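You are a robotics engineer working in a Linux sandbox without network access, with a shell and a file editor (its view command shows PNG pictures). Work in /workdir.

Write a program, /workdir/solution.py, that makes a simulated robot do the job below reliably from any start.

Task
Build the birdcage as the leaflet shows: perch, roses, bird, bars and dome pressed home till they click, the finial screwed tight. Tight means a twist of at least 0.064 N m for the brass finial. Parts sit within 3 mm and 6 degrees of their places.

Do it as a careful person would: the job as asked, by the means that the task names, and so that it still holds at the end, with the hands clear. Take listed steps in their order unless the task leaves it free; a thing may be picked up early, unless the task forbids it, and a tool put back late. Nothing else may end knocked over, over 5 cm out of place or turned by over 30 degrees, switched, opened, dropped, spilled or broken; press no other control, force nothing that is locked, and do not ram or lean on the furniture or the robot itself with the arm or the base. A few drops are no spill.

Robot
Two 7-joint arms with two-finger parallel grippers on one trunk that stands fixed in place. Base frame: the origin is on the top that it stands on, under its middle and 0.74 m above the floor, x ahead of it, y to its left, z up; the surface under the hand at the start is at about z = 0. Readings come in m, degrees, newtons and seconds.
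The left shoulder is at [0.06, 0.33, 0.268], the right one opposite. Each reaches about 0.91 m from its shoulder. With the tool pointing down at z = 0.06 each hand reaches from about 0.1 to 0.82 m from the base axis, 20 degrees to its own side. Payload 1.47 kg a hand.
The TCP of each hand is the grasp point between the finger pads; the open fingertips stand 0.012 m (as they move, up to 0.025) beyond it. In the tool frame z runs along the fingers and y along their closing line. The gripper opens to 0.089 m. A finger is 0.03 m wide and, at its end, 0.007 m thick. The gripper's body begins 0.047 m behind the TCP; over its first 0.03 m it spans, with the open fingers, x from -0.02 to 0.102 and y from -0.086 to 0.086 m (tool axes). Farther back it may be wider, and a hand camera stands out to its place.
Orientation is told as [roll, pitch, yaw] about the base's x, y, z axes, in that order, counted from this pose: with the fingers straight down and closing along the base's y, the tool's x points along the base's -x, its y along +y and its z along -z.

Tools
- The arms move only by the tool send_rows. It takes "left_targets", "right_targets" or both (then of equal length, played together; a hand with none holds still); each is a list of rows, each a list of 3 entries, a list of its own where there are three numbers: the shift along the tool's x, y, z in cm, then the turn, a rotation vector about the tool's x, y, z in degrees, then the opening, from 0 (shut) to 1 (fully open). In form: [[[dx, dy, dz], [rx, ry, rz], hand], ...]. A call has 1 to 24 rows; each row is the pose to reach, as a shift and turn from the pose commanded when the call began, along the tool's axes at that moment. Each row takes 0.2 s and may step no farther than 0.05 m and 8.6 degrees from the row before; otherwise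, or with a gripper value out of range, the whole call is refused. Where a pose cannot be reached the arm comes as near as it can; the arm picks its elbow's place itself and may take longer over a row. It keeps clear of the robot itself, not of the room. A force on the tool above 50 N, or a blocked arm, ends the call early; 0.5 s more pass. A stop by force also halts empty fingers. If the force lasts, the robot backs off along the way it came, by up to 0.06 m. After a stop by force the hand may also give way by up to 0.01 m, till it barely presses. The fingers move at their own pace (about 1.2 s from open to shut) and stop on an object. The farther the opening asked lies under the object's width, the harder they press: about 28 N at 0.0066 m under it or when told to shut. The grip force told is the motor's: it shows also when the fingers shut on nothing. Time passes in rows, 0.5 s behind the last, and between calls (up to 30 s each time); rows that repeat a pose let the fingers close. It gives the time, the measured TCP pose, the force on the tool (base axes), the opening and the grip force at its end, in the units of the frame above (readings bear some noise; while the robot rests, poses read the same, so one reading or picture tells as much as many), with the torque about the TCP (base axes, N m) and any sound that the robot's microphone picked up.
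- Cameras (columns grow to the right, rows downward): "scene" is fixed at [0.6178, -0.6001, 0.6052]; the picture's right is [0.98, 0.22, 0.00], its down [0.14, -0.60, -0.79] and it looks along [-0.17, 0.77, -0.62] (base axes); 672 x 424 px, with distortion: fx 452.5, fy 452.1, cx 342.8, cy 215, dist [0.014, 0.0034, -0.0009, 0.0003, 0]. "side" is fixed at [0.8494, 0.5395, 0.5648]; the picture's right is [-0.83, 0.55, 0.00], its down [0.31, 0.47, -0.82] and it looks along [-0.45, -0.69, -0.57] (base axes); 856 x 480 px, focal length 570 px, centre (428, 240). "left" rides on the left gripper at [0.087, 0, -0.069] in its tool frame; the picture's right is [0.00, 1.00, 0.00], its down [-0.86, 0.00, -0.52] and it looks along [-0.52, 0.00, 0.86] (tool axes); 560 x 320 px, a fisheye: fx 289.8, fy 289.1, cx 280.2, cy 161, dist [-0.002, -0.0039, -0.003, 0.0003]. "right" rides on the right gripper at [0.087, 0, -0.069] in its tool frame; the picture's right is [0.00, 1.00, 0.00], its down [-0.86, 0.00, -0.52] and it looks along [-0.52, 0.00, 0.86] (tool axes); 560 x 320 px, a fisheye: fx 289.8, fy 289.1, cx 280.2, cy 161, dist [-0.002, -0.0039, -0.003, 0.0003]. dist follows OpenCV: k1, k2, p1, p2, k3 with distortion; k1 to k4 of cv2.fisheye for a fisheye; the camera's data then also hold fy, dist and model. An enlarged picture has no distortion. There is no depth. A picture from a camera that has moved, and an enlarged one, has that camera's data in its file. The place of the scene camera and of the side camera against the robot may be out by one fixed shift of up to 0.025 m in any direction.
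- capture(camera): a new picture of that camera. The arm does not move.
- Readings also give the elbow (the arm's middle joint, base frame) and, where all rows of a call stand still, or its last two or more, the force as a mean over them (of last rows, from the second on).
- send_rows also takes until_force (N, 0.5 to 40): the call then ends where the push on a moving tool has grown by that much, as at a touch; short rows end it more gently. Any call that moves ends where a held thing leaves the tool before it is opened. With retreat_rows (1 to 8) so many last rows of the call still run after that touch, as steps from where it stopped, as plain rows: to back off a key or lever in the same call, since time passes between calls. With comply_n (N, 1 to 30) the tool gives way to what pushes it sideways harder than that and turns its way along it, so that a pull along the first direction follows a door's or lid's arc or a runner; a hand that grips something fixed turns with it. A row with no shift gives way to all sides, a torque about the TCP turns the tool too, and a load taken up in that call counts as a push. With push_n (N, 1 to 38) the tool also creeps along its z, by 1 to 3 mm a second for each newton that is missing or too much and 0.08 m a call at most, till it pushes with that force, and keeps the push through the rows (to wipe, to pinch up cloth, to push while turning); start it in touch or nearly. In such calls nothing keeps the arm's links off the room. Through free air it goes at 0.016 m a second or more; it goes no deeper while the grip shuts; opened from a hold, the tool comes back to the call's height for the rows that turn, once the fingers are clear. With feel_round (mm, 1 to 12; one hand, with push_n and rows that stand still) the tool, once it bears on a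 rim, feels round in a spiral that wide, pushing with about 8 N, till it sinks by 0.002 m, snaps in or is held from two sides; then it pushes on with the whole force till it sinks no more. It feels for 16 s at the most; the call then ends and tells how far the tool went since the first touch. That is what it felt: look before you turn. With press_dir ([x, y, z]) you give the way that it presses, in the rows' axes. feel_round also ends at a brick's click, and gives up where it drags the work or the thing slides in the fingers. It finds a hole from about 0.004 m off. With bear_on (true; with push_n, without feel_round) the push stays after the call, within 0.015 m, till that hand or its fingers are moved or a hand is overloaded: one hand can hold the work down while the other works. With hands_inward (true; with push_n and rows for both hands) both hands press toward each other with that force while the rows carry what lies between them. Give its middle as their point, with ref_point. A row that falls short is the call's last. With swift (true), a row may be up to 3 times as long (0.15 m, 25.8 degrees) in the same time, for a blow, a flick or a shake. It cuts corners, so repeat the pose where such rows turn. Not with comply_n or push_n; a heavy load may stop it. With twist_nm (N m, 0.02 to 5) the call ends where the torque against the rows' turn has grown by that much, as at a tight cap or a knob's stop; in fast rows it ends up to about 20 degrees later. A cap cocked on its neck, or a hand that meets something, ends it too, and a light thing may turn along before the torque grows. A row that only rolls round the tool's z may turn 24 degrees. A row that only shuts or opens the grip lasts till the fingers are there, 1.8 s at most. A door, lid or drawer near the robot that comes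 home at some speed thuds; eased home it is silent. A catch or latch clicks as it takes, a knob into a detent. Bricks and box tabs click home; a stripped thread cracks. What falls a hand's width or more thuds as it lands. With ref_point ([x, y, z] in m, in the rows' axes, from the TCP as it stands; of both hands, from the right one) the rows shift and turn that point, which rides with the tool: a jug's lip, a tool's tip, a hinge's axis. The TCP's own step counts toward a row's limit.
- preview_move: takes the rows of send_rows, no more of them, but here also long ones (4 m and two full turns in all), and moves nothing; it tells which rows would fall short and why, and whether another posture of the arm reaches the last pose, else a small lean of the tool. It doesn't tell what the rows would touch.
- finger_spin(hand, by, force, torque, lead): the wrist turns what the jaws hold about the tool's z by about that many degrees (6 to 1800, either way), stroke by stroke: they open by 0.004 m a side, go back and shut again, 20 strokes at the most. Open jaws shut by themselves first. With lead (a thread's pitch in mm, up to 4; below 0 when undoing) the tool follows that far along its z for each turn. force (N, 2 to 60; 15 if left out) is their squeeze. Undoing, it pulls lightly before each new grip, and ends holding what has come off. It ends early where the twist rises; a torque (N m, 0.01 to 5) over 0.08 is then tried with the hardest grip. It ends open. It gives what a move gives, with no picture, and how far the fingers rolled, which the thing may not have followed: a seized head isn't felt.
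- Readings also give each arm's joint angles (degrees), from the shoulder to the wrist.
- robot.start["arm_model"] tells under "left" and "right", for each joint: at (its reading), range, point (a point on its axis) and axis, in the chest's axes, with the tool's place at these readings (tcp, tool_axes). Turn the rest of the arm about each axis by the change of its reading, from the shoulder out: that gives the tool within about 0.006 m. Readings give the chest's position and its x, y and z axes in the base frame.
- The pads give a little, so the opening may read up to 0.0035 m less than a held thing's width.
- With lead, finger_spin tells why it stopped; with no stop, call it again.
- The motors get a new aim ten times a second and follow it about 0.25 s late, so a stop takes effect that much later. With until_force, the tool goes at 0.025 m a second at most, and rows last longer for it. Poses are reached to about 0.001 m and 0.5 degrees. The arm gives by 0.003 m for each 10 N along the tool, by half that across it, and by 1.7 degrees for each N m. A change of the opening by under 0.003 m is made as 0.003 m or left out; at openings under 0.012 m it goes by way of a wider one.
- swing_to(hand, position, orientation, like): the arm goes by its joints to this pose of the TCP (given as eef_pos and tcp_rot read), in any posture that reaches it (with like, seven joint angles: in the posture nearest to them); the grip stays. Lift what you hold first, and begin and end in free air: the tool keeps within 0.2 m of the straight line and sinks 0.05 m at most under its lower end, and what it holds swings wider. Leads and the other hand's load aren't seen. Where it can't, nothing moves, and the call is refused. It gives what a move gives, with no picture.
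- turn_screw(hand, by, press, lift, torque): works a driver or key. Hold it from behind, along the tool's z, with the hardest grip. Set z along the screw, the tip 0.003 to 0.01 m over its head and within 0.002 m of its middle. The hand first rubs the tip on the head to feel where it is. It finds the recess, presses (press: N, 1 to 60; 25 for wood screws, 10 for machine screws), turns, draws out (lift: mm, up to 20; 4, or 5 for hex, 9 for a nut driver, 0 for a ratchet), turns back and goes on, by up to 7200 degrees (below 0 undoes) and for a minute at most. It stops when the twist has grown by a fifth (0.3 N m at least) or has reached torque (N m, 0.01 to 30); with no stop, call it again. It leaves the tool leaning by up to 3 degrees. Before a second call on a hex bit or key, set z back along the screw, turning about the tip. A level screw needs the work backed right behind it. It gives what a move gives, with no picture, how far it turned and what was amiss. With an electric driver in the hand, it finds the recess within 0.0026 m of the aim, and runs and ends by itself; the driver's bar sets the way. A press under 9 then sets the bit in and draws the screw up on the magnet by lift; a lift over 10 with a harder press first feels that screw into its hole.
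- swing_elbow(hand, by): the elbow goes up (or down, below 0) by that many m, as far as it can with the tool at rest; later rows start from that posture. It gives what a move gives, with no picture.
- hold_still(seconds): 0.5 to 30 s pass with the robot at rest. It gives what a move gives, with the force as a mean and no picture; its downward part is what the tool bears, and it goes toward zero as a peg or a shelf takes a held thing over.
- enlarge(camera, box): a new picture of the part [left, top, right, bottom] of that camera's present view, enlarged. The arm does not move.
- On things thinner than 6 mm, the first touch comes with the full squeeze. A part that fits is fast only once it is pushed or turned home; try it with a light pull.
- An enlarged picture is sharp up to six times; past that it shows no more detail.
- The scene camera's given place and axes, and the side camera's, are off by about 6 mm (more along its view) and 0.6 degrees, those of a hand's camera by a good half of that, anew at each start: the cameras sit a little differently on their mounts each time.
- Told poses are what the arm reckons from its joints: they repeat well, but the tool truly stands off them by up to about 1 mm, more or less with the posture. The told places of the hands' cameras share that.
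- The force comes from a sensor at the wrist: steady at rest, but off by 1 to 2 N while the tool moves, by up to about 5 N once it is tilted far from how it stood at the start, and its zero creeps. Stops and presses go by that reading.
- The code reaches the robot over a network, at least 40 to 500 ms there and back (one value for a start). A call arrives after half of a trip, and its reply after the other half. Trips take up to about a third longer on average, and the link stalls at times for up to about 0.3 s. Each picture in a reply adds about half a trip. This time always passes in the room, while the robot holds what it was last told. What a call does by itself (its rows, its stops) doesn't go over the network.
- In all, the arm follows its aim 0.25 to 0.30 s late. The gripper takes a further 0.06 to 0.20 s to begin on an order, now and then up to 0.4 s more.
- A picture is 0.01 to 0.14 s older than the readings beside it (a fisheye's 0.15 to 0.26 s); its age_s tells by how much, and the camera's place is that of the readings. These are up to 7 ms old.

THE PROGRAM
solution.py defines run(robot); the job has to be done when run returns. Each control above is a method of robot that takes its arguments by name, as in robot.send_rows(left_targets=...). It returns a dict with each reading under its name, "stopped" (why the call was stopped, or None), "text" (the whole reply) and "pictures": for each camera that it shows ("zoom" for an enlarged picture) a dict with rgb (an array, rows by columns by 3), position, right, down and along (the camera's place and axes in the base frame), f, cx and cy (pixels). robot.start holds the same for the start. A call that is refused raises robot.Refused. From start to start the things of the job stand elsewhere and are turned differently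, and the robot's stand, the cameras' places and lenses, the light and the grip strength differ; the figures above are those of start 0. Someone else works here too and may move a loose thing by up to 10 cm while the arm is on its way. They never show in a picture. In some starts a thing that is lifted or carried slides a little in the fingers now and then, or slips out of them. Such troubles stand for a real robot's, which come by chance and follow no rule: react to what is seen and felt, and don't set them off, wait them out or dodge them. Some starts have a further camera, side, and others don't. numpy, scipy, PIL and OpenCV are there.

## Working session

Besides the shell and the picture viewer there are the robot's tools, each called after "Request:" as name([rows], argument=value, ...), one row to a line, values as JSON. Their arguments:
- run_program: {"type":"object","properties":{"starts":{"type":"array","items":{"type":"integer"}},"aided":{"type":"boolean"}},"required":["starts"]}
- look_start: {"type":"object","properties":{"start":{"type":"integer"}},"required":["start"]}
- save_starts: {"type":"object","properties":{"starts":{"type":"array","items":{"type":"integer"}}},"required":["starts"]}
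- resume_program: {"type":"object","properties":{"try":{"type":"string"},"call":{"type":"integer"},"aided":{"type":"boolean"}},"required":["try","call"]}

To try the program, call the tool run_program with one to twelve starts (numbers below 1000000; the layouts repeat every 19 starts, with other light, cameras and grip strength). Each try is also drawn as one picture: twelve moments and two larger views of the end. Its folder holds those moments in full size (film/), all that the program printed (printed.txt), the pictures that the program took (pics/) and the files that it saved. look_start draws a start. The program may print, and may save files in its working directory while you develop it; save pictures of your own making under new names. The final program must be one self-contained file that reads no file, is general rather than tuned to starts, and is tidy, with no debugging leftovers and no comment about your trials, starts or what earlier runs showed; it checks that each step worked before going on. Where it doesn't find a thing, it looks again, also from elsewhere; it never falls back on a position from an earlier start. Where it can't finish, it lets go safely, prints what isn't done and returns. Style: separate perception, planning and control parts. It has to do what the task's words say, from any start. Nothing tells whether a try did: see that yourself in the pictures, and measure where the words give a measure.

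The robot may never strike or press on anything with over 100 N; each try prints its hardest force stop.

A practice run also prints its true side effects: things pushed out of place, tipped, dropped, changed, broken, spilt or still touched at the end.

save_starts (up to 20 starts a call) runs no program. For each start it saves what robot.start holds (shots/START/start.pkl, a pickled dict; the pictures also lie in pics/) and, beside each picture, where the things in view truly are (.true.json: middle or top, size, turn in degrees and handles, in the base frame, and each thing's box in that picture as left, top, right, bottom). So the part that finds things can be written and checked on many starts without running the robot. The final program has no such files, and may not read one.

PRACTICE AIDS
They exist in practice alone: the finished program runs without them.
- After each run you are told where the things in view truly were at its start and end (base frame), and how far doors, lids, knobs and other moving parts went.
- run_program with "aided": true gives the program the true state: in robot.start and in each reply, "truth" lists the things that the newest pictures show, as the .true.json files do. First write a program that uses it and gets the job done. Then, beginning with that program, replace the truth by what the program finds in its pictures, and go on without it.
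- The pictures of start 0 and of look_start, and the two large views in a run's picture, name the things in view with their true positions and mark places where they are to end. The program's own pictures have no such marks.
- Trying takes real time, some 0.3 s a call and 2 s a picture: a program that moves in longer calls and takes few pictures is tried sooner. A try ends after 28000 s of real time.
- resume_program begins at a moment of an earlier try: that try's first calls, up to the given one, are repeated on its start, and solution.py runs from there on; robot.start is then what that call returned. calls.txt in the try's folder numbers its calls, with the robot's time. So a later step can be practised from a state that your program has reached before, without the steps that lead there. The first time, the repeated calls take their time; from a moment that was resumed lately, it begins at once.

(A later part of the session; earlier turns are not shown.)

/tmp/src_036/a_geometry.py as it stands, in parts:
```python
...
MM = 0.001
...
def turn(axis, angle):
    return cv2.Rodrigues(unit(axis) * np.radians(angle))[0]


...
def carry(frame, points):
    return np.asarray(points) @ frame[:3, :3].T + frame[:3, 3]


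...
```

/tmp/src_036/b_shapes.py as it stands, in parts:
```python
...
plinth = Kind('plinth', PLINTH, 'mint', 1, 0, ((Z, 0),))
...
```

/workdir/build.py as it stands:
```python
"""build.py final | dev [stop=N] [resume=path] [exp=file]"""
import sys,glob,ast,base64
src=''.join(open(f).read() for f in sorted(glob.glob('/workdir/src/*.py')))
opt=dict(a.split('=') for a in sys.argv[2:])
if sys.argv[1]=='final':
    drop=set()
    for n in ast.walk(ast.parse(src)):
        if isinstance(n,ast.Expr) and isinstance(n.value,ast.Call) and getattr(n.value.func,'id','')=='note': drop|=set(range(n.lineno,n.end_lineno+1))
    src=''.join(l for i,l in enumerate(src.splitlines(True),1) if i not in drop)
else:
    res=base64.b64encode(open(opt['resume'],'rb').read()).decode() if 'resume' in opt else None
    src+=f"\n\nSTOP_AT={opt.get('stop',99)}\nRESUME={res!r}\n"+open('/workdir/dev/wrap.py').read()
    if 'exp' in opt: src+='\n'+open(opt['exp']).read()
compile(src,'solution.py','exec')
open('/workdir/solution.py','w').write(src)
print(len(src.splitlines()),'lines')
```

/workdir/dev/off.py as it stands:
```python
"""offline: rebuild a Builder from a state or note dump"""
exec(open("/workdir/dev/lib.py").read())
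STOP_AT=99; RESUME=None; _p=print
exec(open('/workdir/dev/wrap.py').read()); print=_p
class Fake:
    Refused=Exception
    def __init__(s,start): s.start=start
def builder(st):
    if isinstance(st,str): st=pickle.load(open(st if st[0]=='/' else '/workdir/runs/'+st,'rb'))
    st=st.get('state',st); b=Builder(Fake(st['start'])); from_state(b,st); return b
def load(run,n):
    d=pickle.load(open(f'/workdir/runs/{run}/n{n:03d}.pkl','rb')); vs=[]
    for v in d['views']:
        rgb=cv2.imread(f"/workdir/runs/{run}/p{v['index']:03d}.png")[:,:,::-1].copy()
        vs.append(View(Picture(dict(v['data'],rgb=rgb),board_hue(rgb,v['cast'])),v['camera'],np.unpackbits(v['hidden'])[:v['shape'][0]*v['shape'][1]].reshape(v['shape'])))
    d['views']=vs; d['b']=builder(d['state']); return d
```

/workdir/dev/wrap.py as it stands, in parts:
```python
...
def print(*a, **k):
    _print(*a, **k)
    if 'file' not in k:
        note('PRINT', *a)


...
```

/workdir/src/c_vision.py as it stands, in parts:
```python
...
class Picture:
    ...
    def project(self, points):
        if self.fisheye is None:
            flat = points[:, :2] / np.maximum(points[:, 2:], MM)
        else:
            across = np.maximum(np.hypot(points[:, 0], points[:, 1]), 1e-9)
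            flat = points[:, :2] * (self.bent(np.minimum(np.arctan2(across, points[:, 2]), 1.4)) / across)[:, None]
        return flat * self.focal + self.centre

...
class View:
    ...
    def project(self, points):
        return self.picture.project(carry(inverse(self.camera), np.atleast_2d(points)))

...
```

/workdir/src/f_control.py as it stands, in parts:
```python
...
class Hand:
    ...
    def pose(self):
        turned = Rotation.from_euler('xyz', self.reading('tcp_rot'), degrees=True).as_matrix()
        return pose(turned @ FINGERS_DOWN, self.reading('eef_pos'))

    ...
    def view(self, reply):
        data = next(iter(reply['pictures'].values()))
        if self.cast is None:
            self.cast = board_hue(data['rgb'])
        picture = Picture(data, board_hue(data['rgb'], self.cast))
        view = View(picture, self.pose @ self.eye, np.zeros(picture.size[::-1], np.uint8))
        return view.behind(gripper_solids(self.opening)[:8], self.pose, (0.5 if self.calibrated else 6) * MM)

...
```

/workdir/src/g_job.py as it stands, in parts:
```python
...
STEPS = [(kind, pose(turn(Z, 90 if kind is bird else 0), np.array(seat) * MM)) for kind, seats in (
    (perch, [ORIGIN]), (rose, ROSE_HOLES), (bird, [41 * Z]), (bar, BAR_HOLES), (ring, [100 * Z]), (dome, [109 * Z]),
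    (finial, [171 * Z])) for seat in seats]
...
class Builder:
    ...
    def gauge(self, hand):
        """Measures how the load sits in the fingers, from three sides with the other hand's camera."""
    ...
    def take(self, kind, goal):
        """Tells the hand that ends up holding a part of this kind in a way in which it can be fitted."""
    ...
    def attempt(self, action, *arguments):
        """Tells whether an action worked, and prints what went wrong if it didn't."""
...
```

View /workdir/v/a.png

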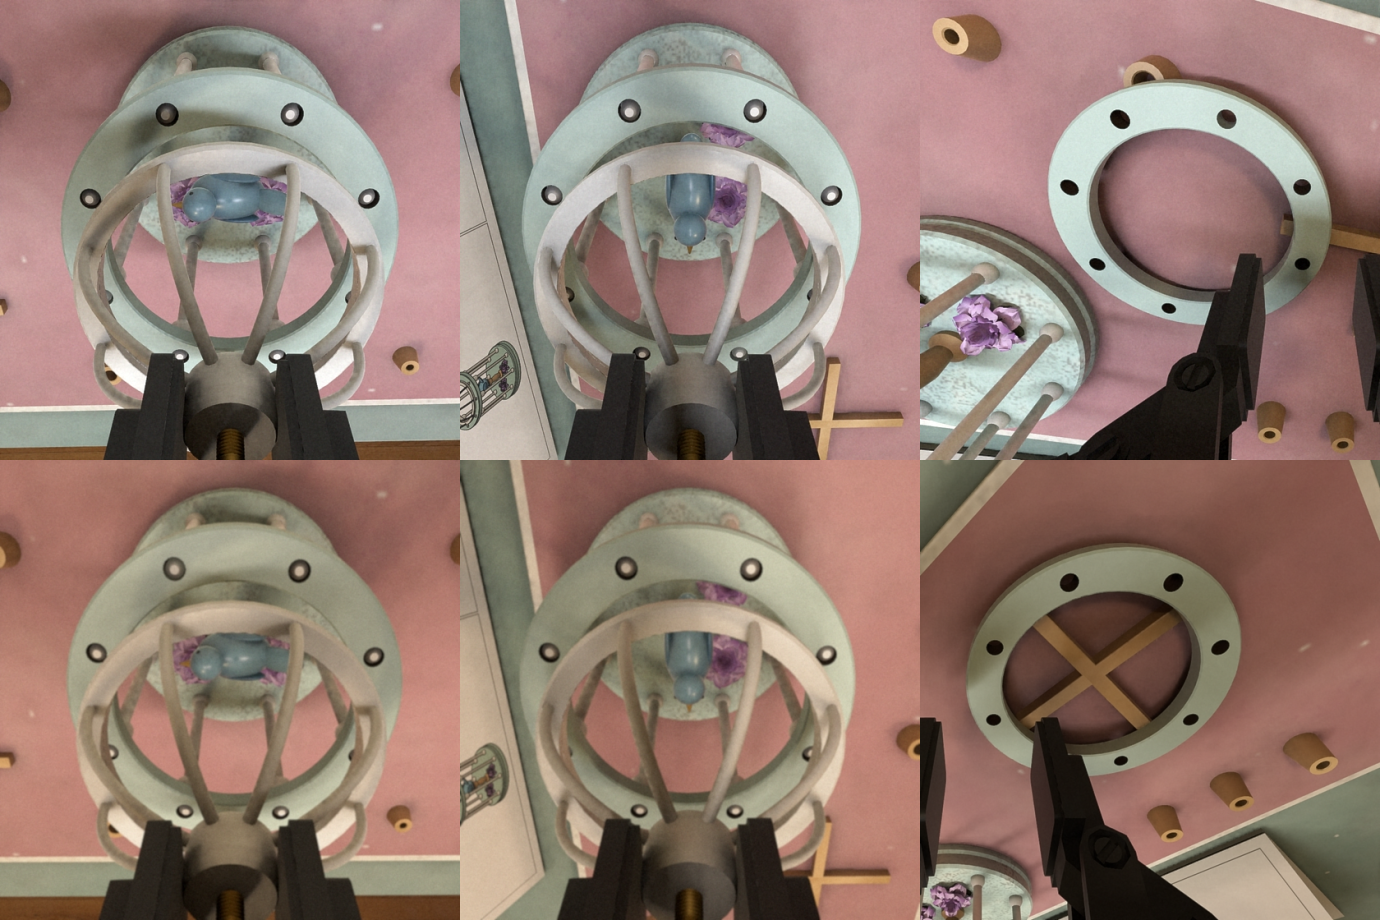

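```bash
cd /workdir && cat > dev/t61.py <<'E'
exec(open("/workdir/dev/off.py").read())
import re
def rect(view,place,z=0.009,half=0.066,px=0.0002):
    g=np.arange(-half,half,px); xx,yy=np.meshgrid(g,g)
    p=view.project(carry(place,np.c_[xx.ravel(),yy.ravel(),np.full(xx.size,z)])).reshape(*xx.shape,2)
    return p
out=[]
for run,n in (('035_start115',74),('035_start115',78),('035_start115',79),('042_start152',62)):
    d=pickle.load(open(f'/workdir/runs/{run}/n{n:03d}.pkl','rb')); D=load(run,n); v=D['views'][-1]
    im=cv2.imread(f"/workdir/runs/{run}/p{d['views'][-1]['index']:03d}.png")
    out.append(cv2.remap(im,rect(v,D['place']).astype(np.float32),None,cv2.INTER_CUBIC))
cv2.imwrite('/workdir/v/a.png',np.vstack([np.hstack(out[:2]),np.hstack(out[2:])]))
E
python3 dev/t61.py
```

```text
(no output)
```

View /workdir/v/a.png

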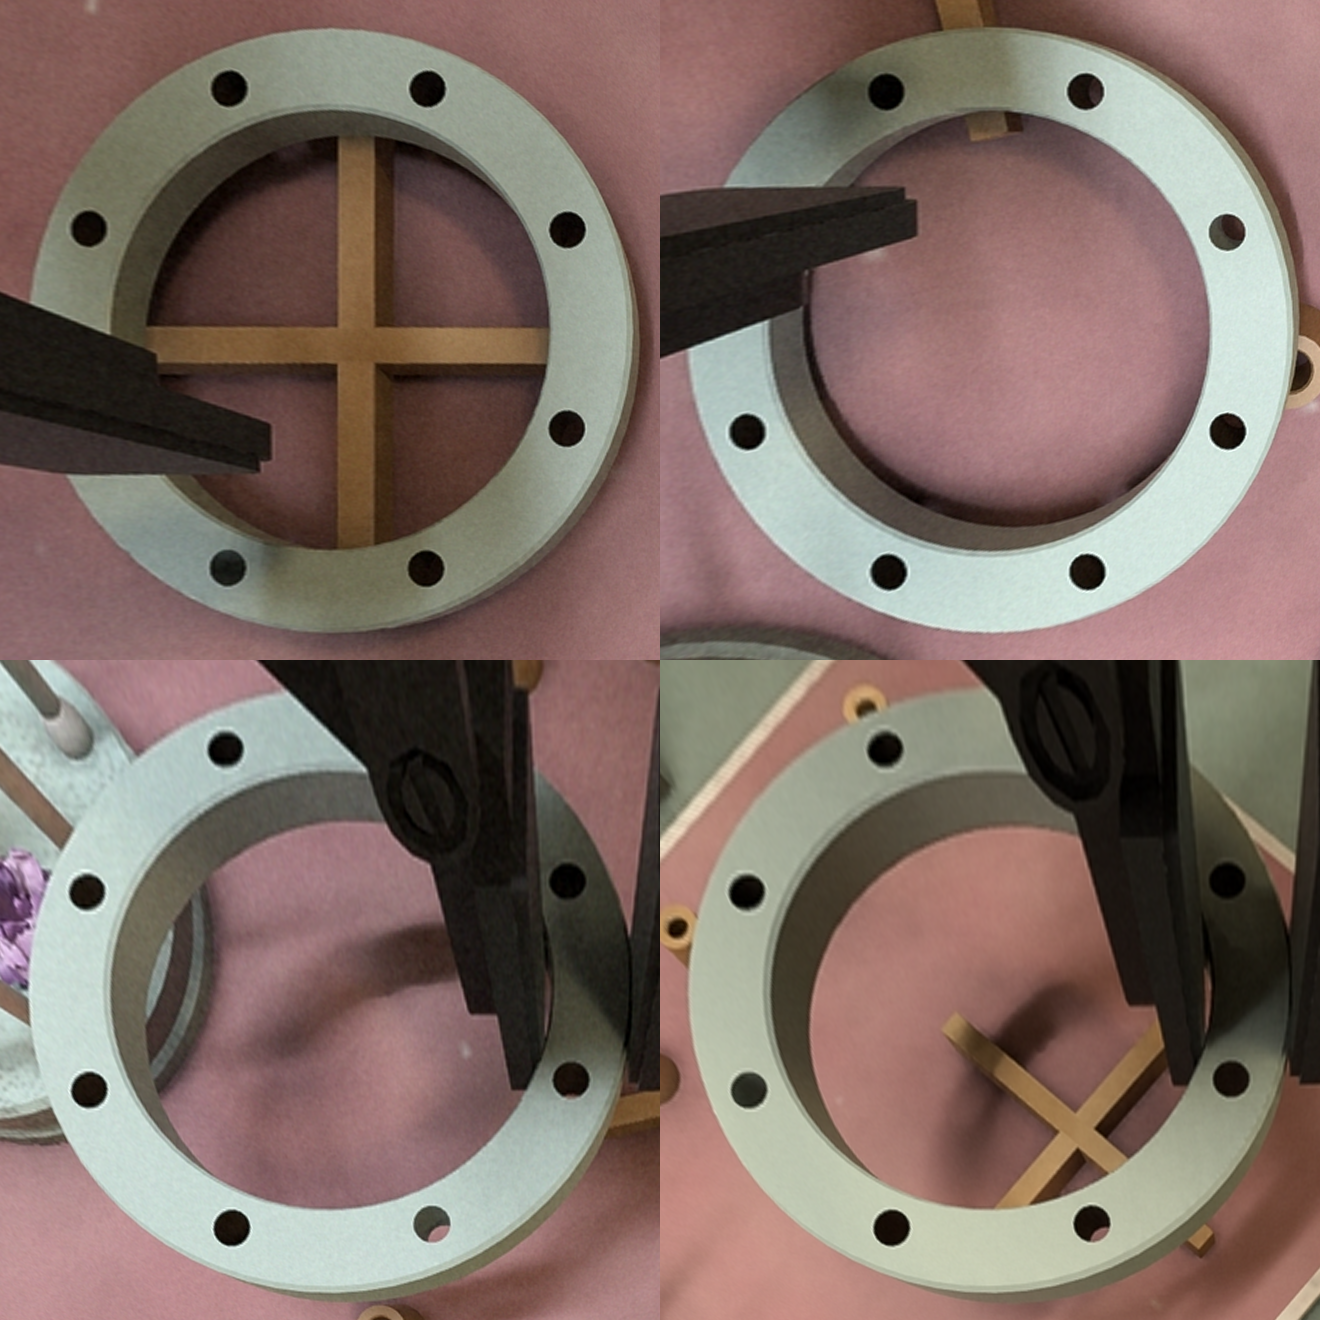

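```bash
cd /workdir && cat dev/wrap.py && ./L 042_start150 | grep -a ' step \|ready' | tail -8
cat > dev/x2.py <<'E'
def experiment(b):
    kind, seat = STEPS[len(b.scene.built)]
    hand = b.take(kind, b.scene.plinth.place @ seat)
    b.gauge(hand)
    hand.load.place = hand.load.place @ pose(turn(X, 180), 9 * MM * Z)
    hand.held_by = replace(hand.held_by, fits=False)
    b.attempt(b.next_step)
    print('built', len(b.scene.built))
    b.attempt(b.next_step)
    print('built', len(b.scene.built))
E
```

```text
# ---------------------------------------------------------------- development wrapper
import base64, pickle, time, traceback, os
np.set_printoptions(precision=4, suppress=True, linewidth=200)
KINDS = {k.name: k for k in (plinth, ring, dome, bird, rose, finial, perch, bar, stand)}
_D = dict(calls=0, t=0.0, log=None, n=0, rec=[], truth={}, pics=0)


class _Stop(Exception):
    pass


def _thing(t): return t and (t.kind.name, t.place, t.score)
def _unthing(t): return t and Thing(KINDS[t[0]], t[1], t[2])


def to_state(b):
    s = b.scene
    sc = {k: v for k, v in vars(s).items() if k not in ('loose', 'plinth', 'built')}
    hands = []
    for h in b.hands:
        d = {k: v for k, v in vars(h).items() if k not in ('link', 'arm', 'lens', 'load', 'held_by')}
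        lens = h.lens and {k: getattr(h.lens, k) for k in ('size', 'focal', 'centre', 'fisheye')}
        hands.append((d, lens, _thing(h.load), h.load and vars(h.held_by)))
    return dict(scene=sc, loose=[_thing(t) for t in s.loose], plinth=_thing(s.plinth), built=[_thing(t) for t in s.built],
                hands=hands, start={k: v for k, v in _D['start'].items() if k not in ('pictures', 'truth')},
                readings={k: v for k, v in b.link.readings.items() if k not in ('pictures', 'truth')}, call=_D['calls'])


def from_state(b, st):
    s = b.scene
    vars(s).update(st['scene']); s.leaflet = (np.atleast_1d(s.leaflet[0]), *s.leaflet[1:])
    s.loose, s.plinth, s.built = [_unthing(t) for t in st['loose']], _unthing(st['plinth']), [_unthing(t) for t in st['built']]
    for h, (d, lens, load, held) in zip(b.hands, st['hands']):
        vars(h).update(d)
        if lens:
            h.lens = Picture.__new__(Picture); vars(h.lens).update(lens)
        h.load, h.held_by = _unthing(load), held and Grasp(**held)
    b.link.readings = st['readings']


def _overlay(view, items, error=None):
    v = view if error is None else replace(view, camera=view.camera @ error)
    im = (255 * (v.picture.rgb[:, :, ::-1] / 255.) ** 0.7).astype(np.uint8).copy()
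    im[v.hidden > 0] = im[v.hidden > 0] // 2 + np.uint8([60, 0, 0])
    for sh, pl in items:
        if v.picture.contains(v.project(carry(pl, sh.cloud))).any():
            for u in joined(outline(sh, pl, v))[1][::2]:
                cv2.circle(im, tuple(np.round(u * 16).astype(int)), 8, (0, 255, 0), -1, cv2.LINE_AA, 4)
    return im


def _packed(v):
    p = v.picture
    return dict(index=p.index, camera=v.camera, hidden=np.packbits(v.hidden > 0), shape=v.hidden.shape, cast=p.cast, data=p.data)


_picture_init = Picture.__init__


def _picture(self, data, cast):
    _picture_init(self, data, cast)
    self.rgb, self.index, self.cast = data['rgb'], data.get('index'), cast
    self.data = {k: v for k, v in data.items() if k != 'rgb'}


Picture.__init__ = _picture


def note(*a, views=None, shape=None, place=None, error=None, scene=None, builder=None, **extra):
    if _D['log'] is None:
        return
    tag = ''
    if views is not None:
        _D['n'] += 1
        tag = f" [{_D['n']:03d}]"
        items = [(t.kind.shape, t.place) for t in scene.things()] if scene else [(shape, place)]
        ims = [_overlay(v, items, error) for v in (views[::3] if scene else views[-4:])]
        top = max(im.shape[0] for im in ims)
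        ims = [cv2.copyMakeBorder(im, 0, top - im.shape[0], 0, 0, cv2.BORDER_CONSTANT) for im in ims]
        cv2.imwrite(f"n{_D['n']:03d}_{a[0]}.jpg", np.vstack([np.hstack(ims[:3]), np.hstack(ims[3:])]) if len(ims) == 6 else np.hstack(ims))
        pickle.dump(dict(views=[_packed(v) for v in views], place=place, error=error, text=a, truth=dict(_D['truth']),
                         state=to_state(_D['builder'])), open(f"n{_D['n']:03d}.pkl", 'wb'))
    text = ' '.join(f'{x:.4g}' if isinstance(x, float) else str(np.round(x, 2) if isinstance(x, np.ndarray) and np.abs(x).max() > 1.01 else x) for x in a)
    print(f"{_D['calls']:4d} {_D['t']:6.1f} {time.process_time():5.0f} {text}{tag}", file=_D['log'], flush=True)
    if scene:
        for t in scene.things():
            print('       ', t.kind.name, f'{t.score:.2f}', (t.middle / MM).round(1), t.place[:3, 2].round(2), file=_D['log'], flush=True)
    if builder:
        pickle.dump(to_state(builder), open(f"state_{_D['calls']:04d}.pkl", 'wb'))
        if len(builder.scene.built) >= STOP_AT and builder.scene.known:
            raise _Stop


class _Robot:
    def __init__(self, robot, start):
        self._robot, self.start, self.Refused = robot, start, robot.Refused

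    def __getattr__(self, name):
        def call(**k):
            _D['calls'] += 1
            r = getattr(self._robot, name)(**k)
            _D['t'] = r.get('time_s', _D['t'])
            for p in r.get('pictures', {}).values():
                _D['pics'] += 1
                p['index'] = _D['pics']
                cv2.imwrite(f"p{_D['pics']:03d}.png", p['rgb'][:, :, ::-1])
            if r.get('truth'):
                _D['truth'] = {i: t for i, t in enumerate(r['truth'])}
            heard = [l for l in r['text'].splitlines() if l.startswith('heard')]
            if heard or r.get('stopped') or name == 'finger_spin':
                note('   ', name, r.get('stopped'), heard, r['text'] if name == 'finger_spin' else '')
            return r
        return call


_print = print


def print(*a, **k):
    _print(*a, **k)
    if 'file' not in k:
        note('PRINT', *a)


def run(robot):
    _D['log'] = open('log.txt', 'w')
    import faulthandler, resource
    faulthandler.enable(_D['log'])
    note('limits', resource.getrlimit(resource.RLIMIT_AS), resource.getrlimit(resource.RLIMIT_DATA), resource.getrlimit(resource.RLIMIT_CPU), cv2.__version__)
    state = RESUME and pickle.loads(base64.b64decode(RESUME))
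    _D['start'] = state['start'] if state else robot.start
    _D['calls'] = state['call'] if state else 0
    b = _D['builder'] = Builder(_Robot(robot, _D['start']))
    if state:
        from_state(b, state)
    try:
        if 'experiment' in globals():
            experiment(b)
        else:
            b.build()
    except _Stop:
        pass
    except Exception:
        print(traceback.format_exc()[-1500:])
    print('built', len(b.scene.built), 'time', round(_D['t']), 'cpu', round(time.process_time()), 'MB', resource.getrusage(resource.RUSAGE_SELF).ru_maxrss // 1024)
 675 1096.8 91 step 11
 708 1157.1 95 ready
 726 1180.0 95 step 12
 750 1217.2 98 ready
 763 1235.4 98 step 13
 787 1269.8 101 ready
 808 1296.5 102 step 14
 842 1360.4 108 ready
```

```bash
cd /workdir && python3 build.py dev resume=runs/042_start150/state_0726.pkl exp=dev/x2.py
```

```text
2379 lines
```

Request:
resume_program(try="042_start150", call=726)

```text
start 150: the program ran to its end; ended at 1347 s after 112 calls; force stops 0; side effects: none; picture: runs/043_start150/film.png
truly, at the start (base frame, m): green cage ring middle [0.475, -0.205, 0.024], turned 90.0 degrees; turned perch middle [0.513, 0.001, 0.019], turned 148.0 degrees; china bluebird middle [0.537, -0.046, 0.021], turned -174.0 degrees; mauve paper rose middle [0.525, 0.054, 0.026], turned 90.0 degrees; mauve paper rose middle [0.55, 0.136, 0.022], turned 57.0 degrees; cage bar middle [0.345, -0.125, 0.076], turned 90.0 degrees; cage bar middle [0.345, -0.17, 0.076], turned 90.0 degrees; cage bar middle [0.345, -0.215, 0.076], turned 90.0 degrees; cage bar middle [0.345, -0.26, 0.076], turned 90.0 degrees; cage bar middle [0.345, 0.125, 0.076], turned 90.0 degrees; cage bar middle [0.345, 0.17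, 0.076], turned 90.0 degrees; cage bar middle [0.345, 0.215, 0.076], turned 90.0 degrees; cage bar middle [0.345, 0.26, 0.076], turned 90.0 degrees; wire dome middle [0.453, 0.151, 0.05], turned 162.0 degrees; brass finial middle [0.295, 0.275, 0.025], turned 79.0 degrees; birdcage leaflet middle [0.178, -0.027, 0.133], turned 90.0 degrees
truly, at the end (base frame, m): green cage ring middle [0.377, -0.001, 0.133], turned 44.0 degrees; turned perch middle [0.378, -0.001, 0.043], turned 106.0 degrees; china bluebird middle [0.378, 0.002, 0.079], turned 88.0 degrees; mauve paper rose middle [0.399, 0.02, 0.03], turned -166.0 degrees; mauve paper rose middle [0.397, -0.022, 0.03], turned -33.0 degrees; cage bar middle [0.397, -0.049, 0.077], turned 2.0 degrees; cage bar middle [0.357, -0.049, 0.077], turned 106.0 degrees; cage bar middle [0.359, 0.047, 0.077], turned -28.0 degrees; cage bar middle [0.426, -0.022, 0.077], turned 79.0 degrees; cage bar middle [0.33, -0.02, 0.077], turned 83.0 degrees; cage bar middle [0.426, 0.018, 0.077], turned -109.0 degrees; cage bar middle [0.399, 0.047, 0.077], turned -87.0 degrees; cage bar middle [0.33, 0.02, 0.077], turned 58.0 degrees; wire dome middle [0.53, 0.28, 0.05], turned 130.0 degrees; brass finial middle [0.295, 0.275, 0.025], turned 79.0 degrees; pink project board middle [0.43, 0.0, 0.014], turned 90.0 degrees
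built 13
The dome did not go home.
built 13
built 13 time 1347 cpu 11 MB 210
```

```bash
cd /workdir && W=160 ./L 043_start150 | cut -c1-150 | tail -75; ls runs/043_start150/*.jpg
```

```text
 0 0.0 1 limits (-1, -1) (-1, -1) (-1, -1) 4.12.0
 731 1186.7 2 inspect ring True 0.454 [ 0.4756 -0.2038 0.0243] [ 0.0003 -0.0042 1. ] [001]
 731 1186.7 2 pick right 1 True [ 0.5109 -0.1676 0.0459] [-0.0003 0.0042 -1. ] 0.0318
 735 1193.0 2 inspect ring True 0.454 [ 0.4762 -0.2054 0.0228] [0.0121 0.0064 0.9999] [002]
 739 1200.0 2 grasp 0 0.0187 28 [-0.2 -0.2 -0.3]
 742 1202.9 3 gauge ring 0.69044507 [ 1.92 0.93 -0.4 0.46 -0.16 -1.07] [0. 0. 0. 0. 0. 0.] [003]
 742 1202.9 3 step 12
 750 1216.0 5 handover 0.5172531 [-0.5943 0.0726 -0.2855 0.6655 0.0539 -0.7223] [004]
 754 1223.3 5 grasp 0 0.0187 27.9 [-4.5 -4.7 -1.4]
 758 1228.0 5 gauge ring 0.6541004 [-0.86 1.54 1.89 -0.78 -0.51 -0.59] [0. 0. 0. 0. 0. 0.] [005]
 766 1241.5 7 sight 0.70315945 [-0.5105 -0.732 -0.94 -0.101 0.0121 -0.7662] [006]
 766 1241.5 7 ready
 768 1246.8 7 peck [0. 0. 0.] 7.275 [ 0.1 0.2 -0.1] [-0.13 -0.1 2.85]
 769 1247.9 7 press [ 0.1 0.1 -0.2] [-0.1 0.1 -0.1 0. 0. 0. ]
 770 1248.9 7 press [0.2 0. 0. ] [ 0.2 0.2 -1.2 0. 0. 0. ]
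 771 1250.0 7 press [0.1 0.1 0.5] [-0.1 0. -1.8 0. 0. 0. ]
 772 1251.1 7 press [0. 0.3 2.3] [ 0. -0.1 -1.9 -0.1 0. 0. ]
 773 1252.2 7 press [0. 0.1 5.2] [-0.1 0.1 -1.9 -0.1 0. 0. ]
 774 1253.2 7 press [-0.3 -0.3 5.1] [-0.1 0.2 -1.9 -0.2 0. 0. ]
 775 1254.3 7 press [-0.8 0.1 7.1] [ 0. 0.1 -1.9 -0.2 -0.1 0. ]
 776 1255.3 7 press [-0.2 1.1 8.6] [-0.2 -0.3 -1.9 0.1 -0.1 -0. ]
 777 1256.6 7 pressed False [-0.61 -0.29 1.03]
 779 1259.8 7 PRINT built 13
 779 1259.8 7 step 13
 783 1264.2 7 inspect dome True 0.6617 [0.4524 0.1502 0.0529] [-0.0022 0.0002 1. ] [007]
 783 1264.2 7 pick left 0 True [0.4523 0.1502 0.0969] [ 0.0022 -0.0002 -1. ] 0.034
 787 1271.0 8 inspect dome True 0.6617 [0.4532 0.1506 0.0509] [-0. 0.0009 1. ] [008]
 791 1278.1 8 grasp 0 0.0221 27.7 [0.2 0.2 0.1]
 794 1281.0 9 gauge dome 0.65038866 [ 0.8342 0.0298 -0.0574 -0.0203 0.5176 0.0801] [0. 0. 0. 0. 0. 0.] [009]
 802 1292.7 10 sight 0.96086055 [-0.58 -0.86 1.17 0.01 0.04 -0.2 ] [010]
 802 1292.7 10 ready
 804 1297.4 10 peck [0. 0. 0.] 5.668 [-0.5 0.4 1.7] [0.3 0.02 1.33]
 806 1298.5 11 gauge dome 0.64760584 [ 0.0347 0.0711 0.4818 -0.1403 0.2698 0.0144] [0. 0. 0. 0. 0. 0.] [011]
 807 1300.7 11 press [-0.5 0.5 3.3] [ 0. 0. 0. -0.0696 0.0718 0.0005]
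 808 1301.8 11 press [-1. 1.1 5.1] [ 0.1 -0.1 0. -0.0696 0.0718 0.0005]
 809 1302.8 11 press [0.6 0.3 5.7] [-0.2 0.1 -0.1 -0.0718 -0.0697 0.1 ]
 810 1303.9 11 press [0.8 0.4 7.1] [-0.3 0. -0.1 -0.0718 -0.0697 0.1 ]
 811 1304.9 11 press [ 0.9 -0.7 8.4] [-0.4 0.2 -0.1 -0.2153 -0.209 0.1 ]
 812 1306.0 11 press [-0.8 -0.7 10.1] [-0.2 0.3 -0.1 -0.2153 -0.209 0.1 ]
 813 1307.0 11 press [-0.5 0. 11.2] [-0.1 0.1 -0.1 0.0718 0.0697 0.1 ]
 814 1308.1 11 press [ 0.2 -0.9 12.6] [-0.2 0.2 -0.1 -0. 0. 0.1]
 815 1309.2 11 press [-0.3 -0.4 14.1] [-0.2 0.2 -0.1 -0.0718 -0.0697 0.1 ]
 816 1310.2 11 press [ 0.7 0.1 15.5] [-0.4 0.1 -0.1 -0.0739 -0.2111 0.0997]
 817 1311.2 11 press [-1.3 0.7 17.4] [ 0. 0. -0.2 0.0719 0.0695 -0.2 ]
 818 1312.3 11 press [ 0.1 -0.3 18.5] [-0.2 0.1 -0.2 -0. 0. -0.3]
 819 1313.4 11 press [-0.1 0.1 19.7] [-0.2 0.2 -0.3 -0.3546 -0.0655 0.1005]
 820 1314.4 11 press [ 0.3 -1. 20.8] [-0.4 0.3 -0.4 -0.2912 -0.5615 0.1 ]
 821 1315.5 11 press [-0.3 -0.6 22.5] [ 0. -0.1 -0.9 0.0021 0.1414 0.1006]
 822 1316.5 11 press [-0.4 -0.5 22.4] [ 0. -0.1 -0.9 0.0021 0.1414 0.1006]
 823 1317.6 11 press [ 2.3 -2.3 20.5] [-0.3 0.1 -2.7 -0. 0. 0.1]
 824 1318.7 11 press [-0.1 -0.8 21.8] [-0.2 0.1 -3.1 -0.14 0. -0.4 ]
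 825 1319.7 11 press [-0.2 -1.3 23.8] [-0.3 0.2 -3.2 -0. -0.14 -0.2 ]
 826 1320.8 11 press [ 0.3 0.4 25.3] [-0.4 -0.1 -3.2 -0.07 -0.21 -0.1 ]
 827 1321.8 11 press [ 0.4 -0.1 26.4] [-0.4 0. -3.2 -0.15 -0.28 -0.1 ]
 828 1322.9 11 press [ 0.9 -1.3 27.5] [-0.2 0.3 -3.3 -0.14 0. 0.1 ]
 829 1323.9 11 press [-0.5 0.5 29.8] [-0.1 0. -3.3 -0.07 -0.07 0.1 ]
 830 1325.0 11 press [-0.3 -0.2 30.9] [-0.2 0.1 -3.4 -0.14 -0.14 0.1 ]
 831 1328.0 11 pressed False [ 0. 0.37 -1.97]
 832 1331.1 11 PRINT The dome did not go home.
 838 1346.8 11 PRINT built 13
 838 1346.8 11 PRINT built 13 time 1347 cpu 11 MB 210
runs/043_start150/n001_inspect.jpg
runs/043_start150/n002_inspect.jpg
runs/043_start150/n003_gauge.jpg
runs/043_start150/n004_handover.jpg
runs/043_start150/n005_gauge.jpg
runs/043_start150/n006_sight.jpg
runs/043_start150/n007_inspect.jpg
runs/043_start150/n008_inspect.jpg
runs/043_start150/n009_gauge.jpg
runs/043_start150/n010_sight.jpg
runs/043_start150/n011_gauge.jpg
```

```bash
cd /workdir && sed -i "s/for run,n in .*/for run,n in (('043_start150',3),('043_start150',5)):/; s/^cv2.imwrite.*/cv2.imwrite('\/workdir\/v\/a.png',np.hstack(out))/" dev/t61.py && python3 dev/t61.py && python3 - <<'E'
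import cv2,numpy as np,pickle
a=cv2.imread('/workdir/v/a.png')
d=pickle.load(open('/workdir/runs/043_start150/n004.pkl','rb'))
b=np.hstack([cv2.resize(cv2.imread(f"/workdir/runs/043_start150/p{v['index']:03d}.png"),(660,660)) for v in d['views']])
cv2.imwrite('/workdir/v/a.png',np.vstack([a,b]))
E
```

```text
(no output)
```

View /workdir/v/a.png

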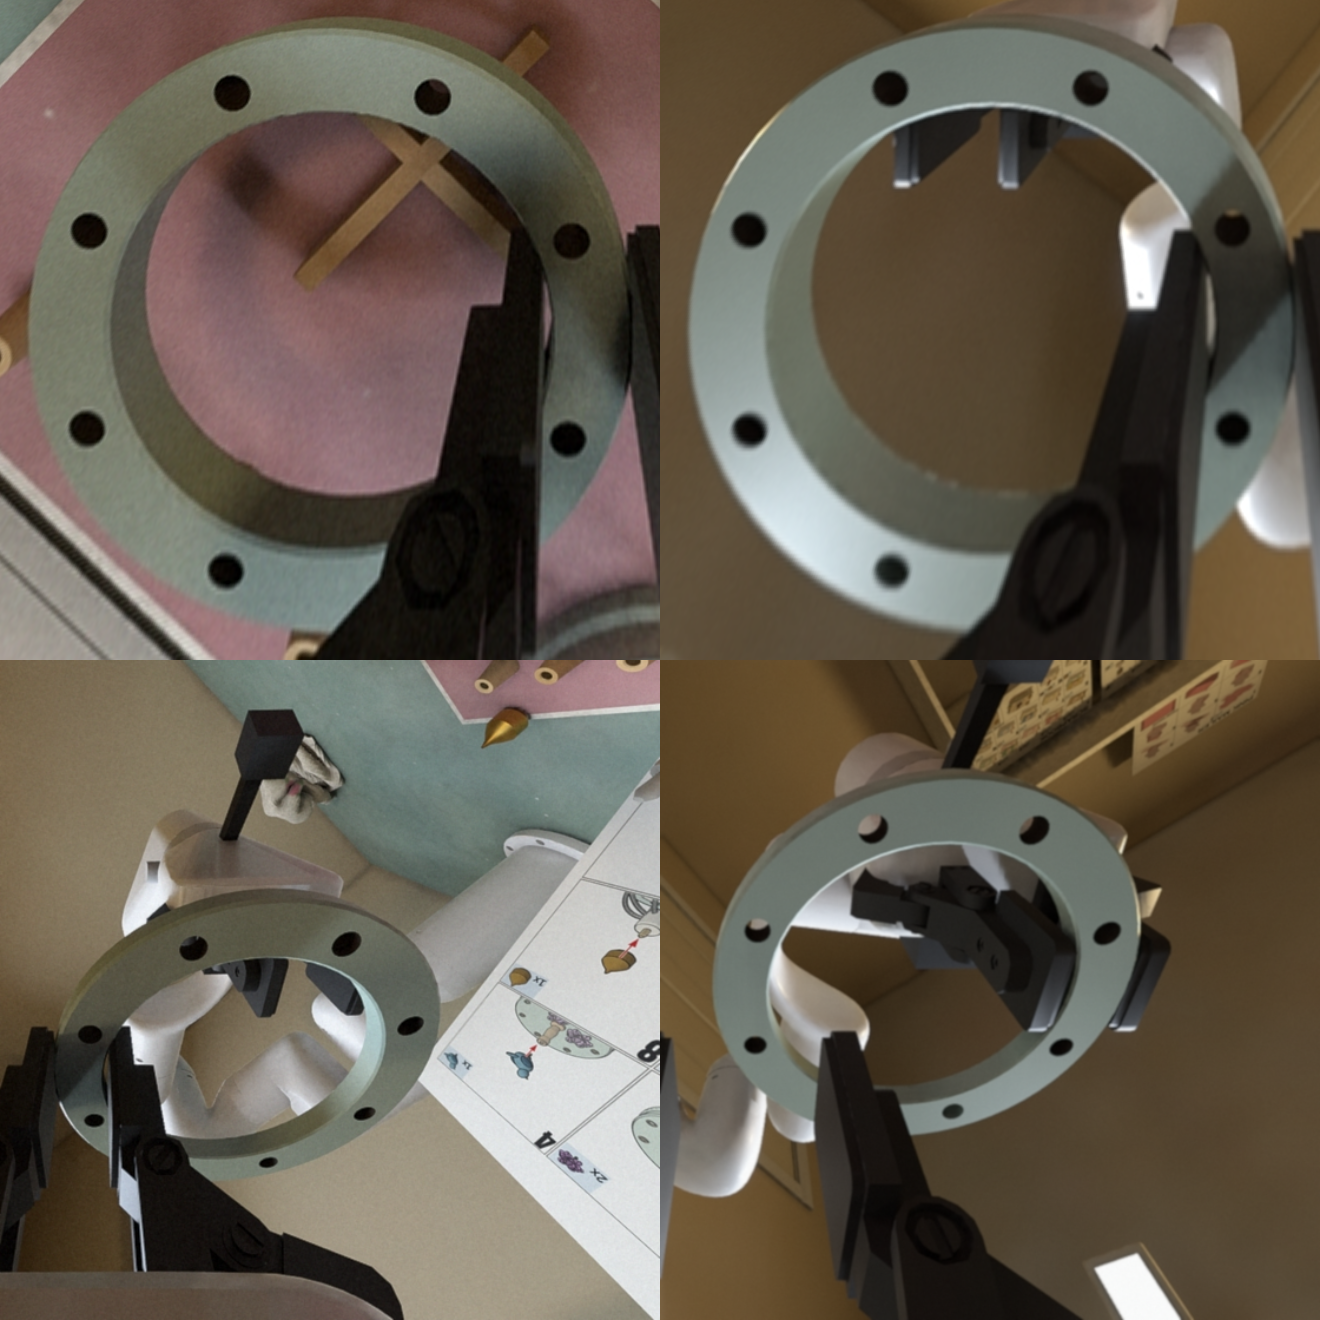

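```bash
cd /workdir && ./L 042_start150 787 808 | cut -c1-120; ./L 035_start115 1047 1077 | cut -c1-120; for r in runs/042_* runs/036_*; do grep -a -A45 'step 13' $r/log.txt | grep -a -B2 'snap' | tail -3 | cut -c1-100 | tr '\n' '|' | sed 's/  */ /g'; echo; done
```

```text
 787 1269.8 101 sight 0.9713383 [ 1.43 -1.15 1.24 0.01 0.01 0.11] [063]
 787 1269.8 101 ready
 789 1274.5 101 peck [0. 0. 0.] 5.165 [-0.2 0.4 2.4] [ 0.6 -0.1 1.84]
 791 1275.6 102 gauge dome 0.65175295 [ 0.0805 -0.0837 0.1979 0.1847 0.0914 -0.1228] [0. 0. 0. 0. 0. 0.] [064]
 792 1277.8 102 press [-0.1 -0.6 4.3] [-0.1 0.3 0. -0.1414 -0.0002 0.0003]
 793 1278.8 102 press [ 1. -0.4 5.5] [-0.4 0.4 0. -0.1412 -0.1417 0.0003]
 794 1279.9 102 press [-0.3 -0.1 7.3] [-0.2 0.4 -0.1 -0.1414 -0.0002 0.0003]
 795 1280.9 102 press [0.2 0.3 8.7] [-0.3 0.3 -0.1 -0.1412 -0.1417 0.0003]
 796 1282.0 102 press [-0.1 0.8 10.5] [-0.3 0.1 -0.1 -0.1411 -0.1418 0.1004]
 797 1283.0 102 press [-0.1 0. 11.4] [-0.1 0.2 -0.1 -0.1414 -0.0004 0.1003]
 798 1284.1 102 press [-0.5 0.5 13. ] [ 0. 0.1 -0.2 -0.2123 0.0702 0.1004]
 799 1285.2 102 press [-0.4 -0.4 14.5] [ 0. 0.3 -0.2 -0.2829 -0.0005 0.0007]
 800 1286.2 102 press [ 0.3 0. 15.7] [-0.4 0. -0.2 0.0004 -0.1414 0.1001]
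 801 1287.3 102 press [-0.3 -1. 17.2] [-0.3 0.3 -0.2 -0.1412 -0.1417 0.0003]
 802 1288.3 102 press [ 0.5 -0.5 18.3] [-0.4 0.4 -0.3 -0.0706 -0.0708 0.0002]
 803 1289.4 102 press [-0.3 0.9 20.3] [-0.2 0.2 -0.3 -0.0705 -0.0709 0.1002]
 804 1290.5 102 press [-0.5 0.7 21.8] [-0.2 0.2 -0.3 -0.0705 -0.0709 0.1002]
 805 1291.5 102 send_rows None ['heard: snap'] 
 805 1291.5 102 press [ 0. 0. 21.] [-0.2 0.2 -1.6 -0.14 -0.14 0. ]
 806 1293.8 102 pressed True [0.1624 0.0935 0.3352]
 808 1296.5 102 step 14
1047 1561.6 143 sight 0.92156935 [-1.67 0.21 0.79 -0.02 0.03 -0.77] [084]
1047 1561.6 143 ready
1049 1565.9 143 peck [0. 0. 0.] 5.995 [-0.1 0. 0.6] [0.049 0.4803 1.0047]
1050 1566.9 143 press [0.2 0.3 2.9] [ 0.2 -0.1 -0.2 -0.0999 0.0042 0.0002]
1051 1567.9 143 press [ 1.1 -0.2 4.5] [-0.1 0. -0.2 -0.104 -0.0958 0.1001]
1052 1568.9 143 press [0.7 0.1 6.1] [-0.1 0. -0.2 -0.104 -0.0958 0.1001]
1053 1569.9 143 press [-0.2 -0.6 7.6] [ 0. 0.1 -0.2 -0.2082 -0.1915 -0. ]
1054 1570.9 143 press [ 0.9 -0.8 8.2] [-0.1 0.1 -0.2 -0.1083 -0.1957 0. ]
1055 1571.9 143 press [ 0.6 -0.5 9.7] [-0.1 0.1 -0.2 -0.1083 -0.1957 0. ]
1056 1572.9 143 press [ 0.1 0.2 11.7] [-0.1 0. -0.2 -0.1083 -0.1957 0. ]
1057 1573.9 143 press [ 1.2 -0.4 12.6] [-0.3 0.1 -0.3 -0.1122 -0.2957 0.0999]
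1058 1574.9 143 press [ 0.7 0.1 14.1] [-0.2 0. -0.3 -0.0082 -0.1998 0.1 ]
1059 1575.9 143 press [-0.1 -0.3 15.3] [-0.1 0.1 -0.3 -0.0042 -0.0999 0. ]
1060 1576.9 143 press [-0.6 -0.2 17.1] [ 0.1 0.2 -0.3 -0.1957 0.1083 0.0005]
1061 1577.9 143 press [ 0.3 -1.1 18.3] [ 0. 0.2 -0.3 -0.0957 0.1041 0.0003]
1062 1578.9 143 press [-0.2 -0.1 19.9] [ 0. 0.2 -0.3 -0.0957 0.1041 0.0003]
1063 1579.9 143 press [ 0.9 -0.6 21. ] [-0.2 0.2 -0.3 -0.0999 0.0042 0.0002]
1064 1580.9 143 press [ 0.7 -0.2 22.5] [-0.2 0.2 -0.4 -0.1998 0.0084 0.0003]
1065 1581.9 143 press [ 0.3 0.7 24. ] [-0.3 0. -0.4 0.0832 -0.4039 0.0002]
1066 1582.9 143 press [ 0. 0.9 24.1] [-0.2 -0.1 -0.5 0.1915 -0.2082 -0. ]
1067 1583.9 143 press [ 0.6 -0.8 25. ] [-0.3 0.2 -0.5 0.0915 -0.204 0. ]
1068 1584.9 143 press [ 1.1 -2.3 22.1] [-0.1 0.4 -3. -0.4 0.12 0. ]
1069 1585.8 143 press [ 2.2 -1.5 21.9] [-0.5 0.1 -4.6 0.1 0.1 -0. ]
1070 1586.8 143 press [ 0. -1.1 23.7] [-0.2 0.1 -4.6 0.01 0.2 -0. ]
1071 1587.8 143 press [-0.1 -0.5 26.5] [-0.3 0.2 -4.7 -0.2 -0.09 -0.1 ]
1072 1588.8 143 press [-0.4 -0.7 26.5] [-0.3 0.2 -4.7 -0.2 -0.09 -0.1 ]
1073 1589.9 143 press [-0.4 0.3 28.1] [-0.3 0. -4.8 -0. -0.1 -0.1]
1074 1590.9 143 press [-1.1 0.9 29.9] [-0.2 -0.1 -4.8 0.1 -0.1 -0. ]
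1075 1591.9 143 press [-0.4 -0.9 30.9] [-0.3 0.2 -4.8 -0.01 -0.3 -0.1 ]
1076 1594.9 143 pressed False [-0.28 0.8 -3.69]
1077 1597.9 143 PRINT The dome did not go home.
 790 1333.7 93 press [-0.5 -0.6 20.5] [-0.2 0.2 -0.5 -0.0737 -0.2111 -0.1981]| 791 1334.8 93 press [-0.3 -0.4 20.4] [-0.1 0.3 -0.5 -0.0738 -0.2111 -0.2981]| 792 1336.0 93 send_rows None ['heard: snap'] |
 826 1400.9 115 press [ 0.1 -0.5 20.2] [ 0. 0.5 -0.4 -0.3 -0.0042 0. ]| 827 1402.1 115 press [-0.3 0. 21.4] [-0.1 0.5 -0.3 -0.4 -0.0056 -0. ]| 828 1403.2 115 send_rows None ['heard: snap'] |
 883 1338.2 110 press [ 0.1 -0.5 20.3] [-0.1 0.4 -0.6 -0.304 -0.194 -0.0991]| 884 1339.2 110 press [ 0.6 -0.2 21.9] [-0.1 0. -0.6 -0.1 0.002 -0.1 ]| 885 1340.2 110 send_rows None ['heard: snap'] |
 782 1206.2 92 press [ 0.2 0.3 20.5] [-0.3 0.3 -0.3 -0.1414 -0.0033 0.0997]| 783 1207.2 92 press [ 0. 0.7 22.3] [-0.3 -0.1 -0.4 -0.1414 -0.0033 0.0997]| 784 1208.3 92 send_rows None ['heard: snap'] |
 939 1759.7 134 press [-0.3 0.6 21.1] [-0.5 0.1 -0.7 -0.1921 -0.3052 -0.0012]| 940 1761.0 134 press [-0.4 -0.3 22.7] [-0.2 0. -0.8 0.2026 -0.0946 0.1009]| 941 1762.3 134 send_rows None ['heard: snap'] |
 803 1289.4 102 press [-0.3 0.9 20.3] [-0.2 0.2 -0.3 -0.0705 -0.0709 0.1002]| 804 1290.5 102 press [-0.5 0.7 21.8] [-0.2 0.2 -0.3 -0.0705 -0.0709 0.1002]| 805 1291.5 102 send_rows None ['heard: snap'] |
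 776 1365.4 85 press [ 0.2 0.5 20.3] [-0.4 -0.1 -0.4 -0.0773 -0.2098 -0.4006]| 777 1366.6 85 press [-0.1 -0.3 21.5] [-0.1 0.1 -0.8 -0.2061 0.218 0. ]| 778 1367.8 85 send_rows None ['heard: snap'] |
 899 1462.6 138 press [ 0.4 -0.5 20. ] [ 0. 0.3 -0.4 0.0988 -0.1012 0.0003]| 900 1463.7 138 press [-0.1 0.1 22.1] [ 0.1 0.2 -0.6 0.1 -0.0012 0. ]| 901 1464.8 138 send_rows None ['heard: snap'] |
 953 1835.0 133 press [-0.6 0.4 20.9] [-0.2 0.2 -0.4 -0.2214 -0.2025 0.1021]| 954 1836.3 133 press [-0.5 -0.5 21.8] [-0.1 0.3 -0.4 0.135 -0.1476 0.1 ]| 955 1837.7 133 send_rows None ['heard: snap'] |
 846 1400.4 113 press [-0.4 -0.1 20.8] [-0.4 0.6 -0.7 -0.1384 -0.1444 0. ]| 847 1401.5 113 press [-0.4 1. 22.4] [-0.5 0.3 -0.8 -0.0663 -0.2136 0.0003]| 848 1402.6 113 send_rows None ['heard: snap'] |
1083 1925.3 297 press [ 0.4 -0.6 19.1] [-0.3 -0.2 -0.3 0. 0. 0. ]|1084 1926.5 297 press [ 0.8 -0.9 19.9] [-0.5 0.3 -0.4 -0.2342 -0.1586 -0.0024]|1085 1927.7 297 send_rows None ['heard: snap'] |
 955 1695.5 174 press [ 0. -1. 19.6] [-0.3 0.3 -0.2 -0.301 -0.0971 -0.1001]| 956 1696.8 174 press [ 0.5 -0.5 21.1] [-0.3 0. -0.2 -0.101 -0.099 -0.1003]| 957 1698.0 174 send_rows None ['heard: snap'] |
 800 1441.2 110 press [ 0.1 0.5 19.9] [ 0.2 0. -0.5 -0.0017 0.1 0. ]| 801 1442.4 110 press [-0.1 -0.4 21.1] [ 0.1 0.3 -0.5 -0.2017 0.0965 0.0012]| 802 1443.7 110 send_rows None ['heard: snap'] |
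 846 1480.2 94 press [-0.1 0.2 20.7] [ 0. 0.1 -0.3 0.0009 -0.1 -0. ]| 847 1481.3 94 press [-0.1 -0.3 22.3] [-0.1 0.1 -0.3 0.0017 -0.2 -0. ]| 848 1482.5 94 send_rows None ['heard: snap'] |
1181 1834.4 162 press [-0.1 -0.3 22.7] [-0.2 0.2 -0.7 0. 0. 0. ]|1182 1835.5 162 press [ 0. -0.3 22.6] [-0.2 0.2 -0.7 0. 0. 0.1]|1183 1836.6 162 send_rows None ['heard: snap'] |
1275 2143.8 420 press [ 0. -0.7 20. ] [-0.2 0.4 -0.4 -0.1955 -0.1086 0.1991]|1276 2144.8 420 press [-0.3 -0.4 21.3] [-0.2 0.5 -0.5 -0.2954 -0.113 0.1987]|1277 2145.9 420 send_rows None ['heard: snap'] |
 904 1341.1 92 press [-0.6 0.8 20.9] [ 0. 0.1 -0.7 0.1414 0.0002 0.0003]| 905 1342.2 92 press [-0.2 0.6 22.2] [-0.1 0.2 -0.8 0.0708 -0.0706 -0. ]| 906 1343.2 92 send_rows None ['heard: snap'] |
 817 1221.0 108 press [ 0.2 0.6 19.7] [ 0.1 0.2 -0.3 -0.1414 -0.0009 0.1011]| 818 1221.9 108 press [ 0.3 -0.7 20.7] [-0.2 0.4 -0.4 -0.1397 -0.2837 0.1029]| 819 1222.9 108 send_rows None ['heard: snap'] |
 817 1233.8 114 press [ 0.1 -0.1 20.5] [-0.2 0.3 -0.4 -0.299 -0.1029 -0.1003]| 818 1234.8 114 press [ 0.1 -0.2 21.8] [-0.3 -0.1 -0.4 0.0019 -0.2 -0.1 ]| 819 1235.8 114 send_rows None ['heard: snap'] |
 951 1629.6 98 press [ 0.1 -0.2 20.6] [-0.2 0. -0.4 -0.0621 0.2148 -0.1002]| 952 1630.8 98 press [ 0.7 -1.2 20.3] [-0.4 0.4 -0.4 -0.1786 0.1346 -0.1005]| 953 1632.0 98 send_rows None ['heard: snap'] |
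 813 1237.7 110 press [ 0.3 -0.2 20.3] [-0.2 -0.1 -0.5 0.2072 -0.3565 -0.0009]| 814 1238.7 110 press [-0.2 0.8 22.4] [ 0.3 0.1 -0.7 -0.1435 -0.1393 -0.1011]| 815 1239.6 110 send_rows None ['heard: snap'] |
 834 1504.4 107 press [ 1.1 -0.8 19.5] [-0.8 0.1 -0.5 -0.3016 -0.2984 -0.0003]| 835 1505.6 107 press [-0.7 0.1 21.2] [-0.3 -0.3 -0.6 0.1 -0.0005 -0.0002]| 836 1506.9 107 send_rows None ['heard: snap'] |
 868 1471.0 99 press [ 0.3 -0.1 20.4] [ 0.2 0.2 -0.5 0.0693 -0.0721 0.1005]| 869 1472.2 99 press [ 0. 0. 22.1] [ 0.2 0.2 -0.5 0.1414 -0.0027 0.2005]| 870 1473.4 99 send_rows None ['heard: snap'] |
 884 1733.7 129 press [ 0.7 0. 19.2] [-0.2 0.3 -0.4 -0.1452 -0.1376 0.1007]| 885 1735.1 129 press [ 0. -0.4 20.8] [-0.1 0.4 -0.5 -0.214 -0.065 0.1009]| 886 1736.5 129 send_rows None ['heard: snap'] |
```

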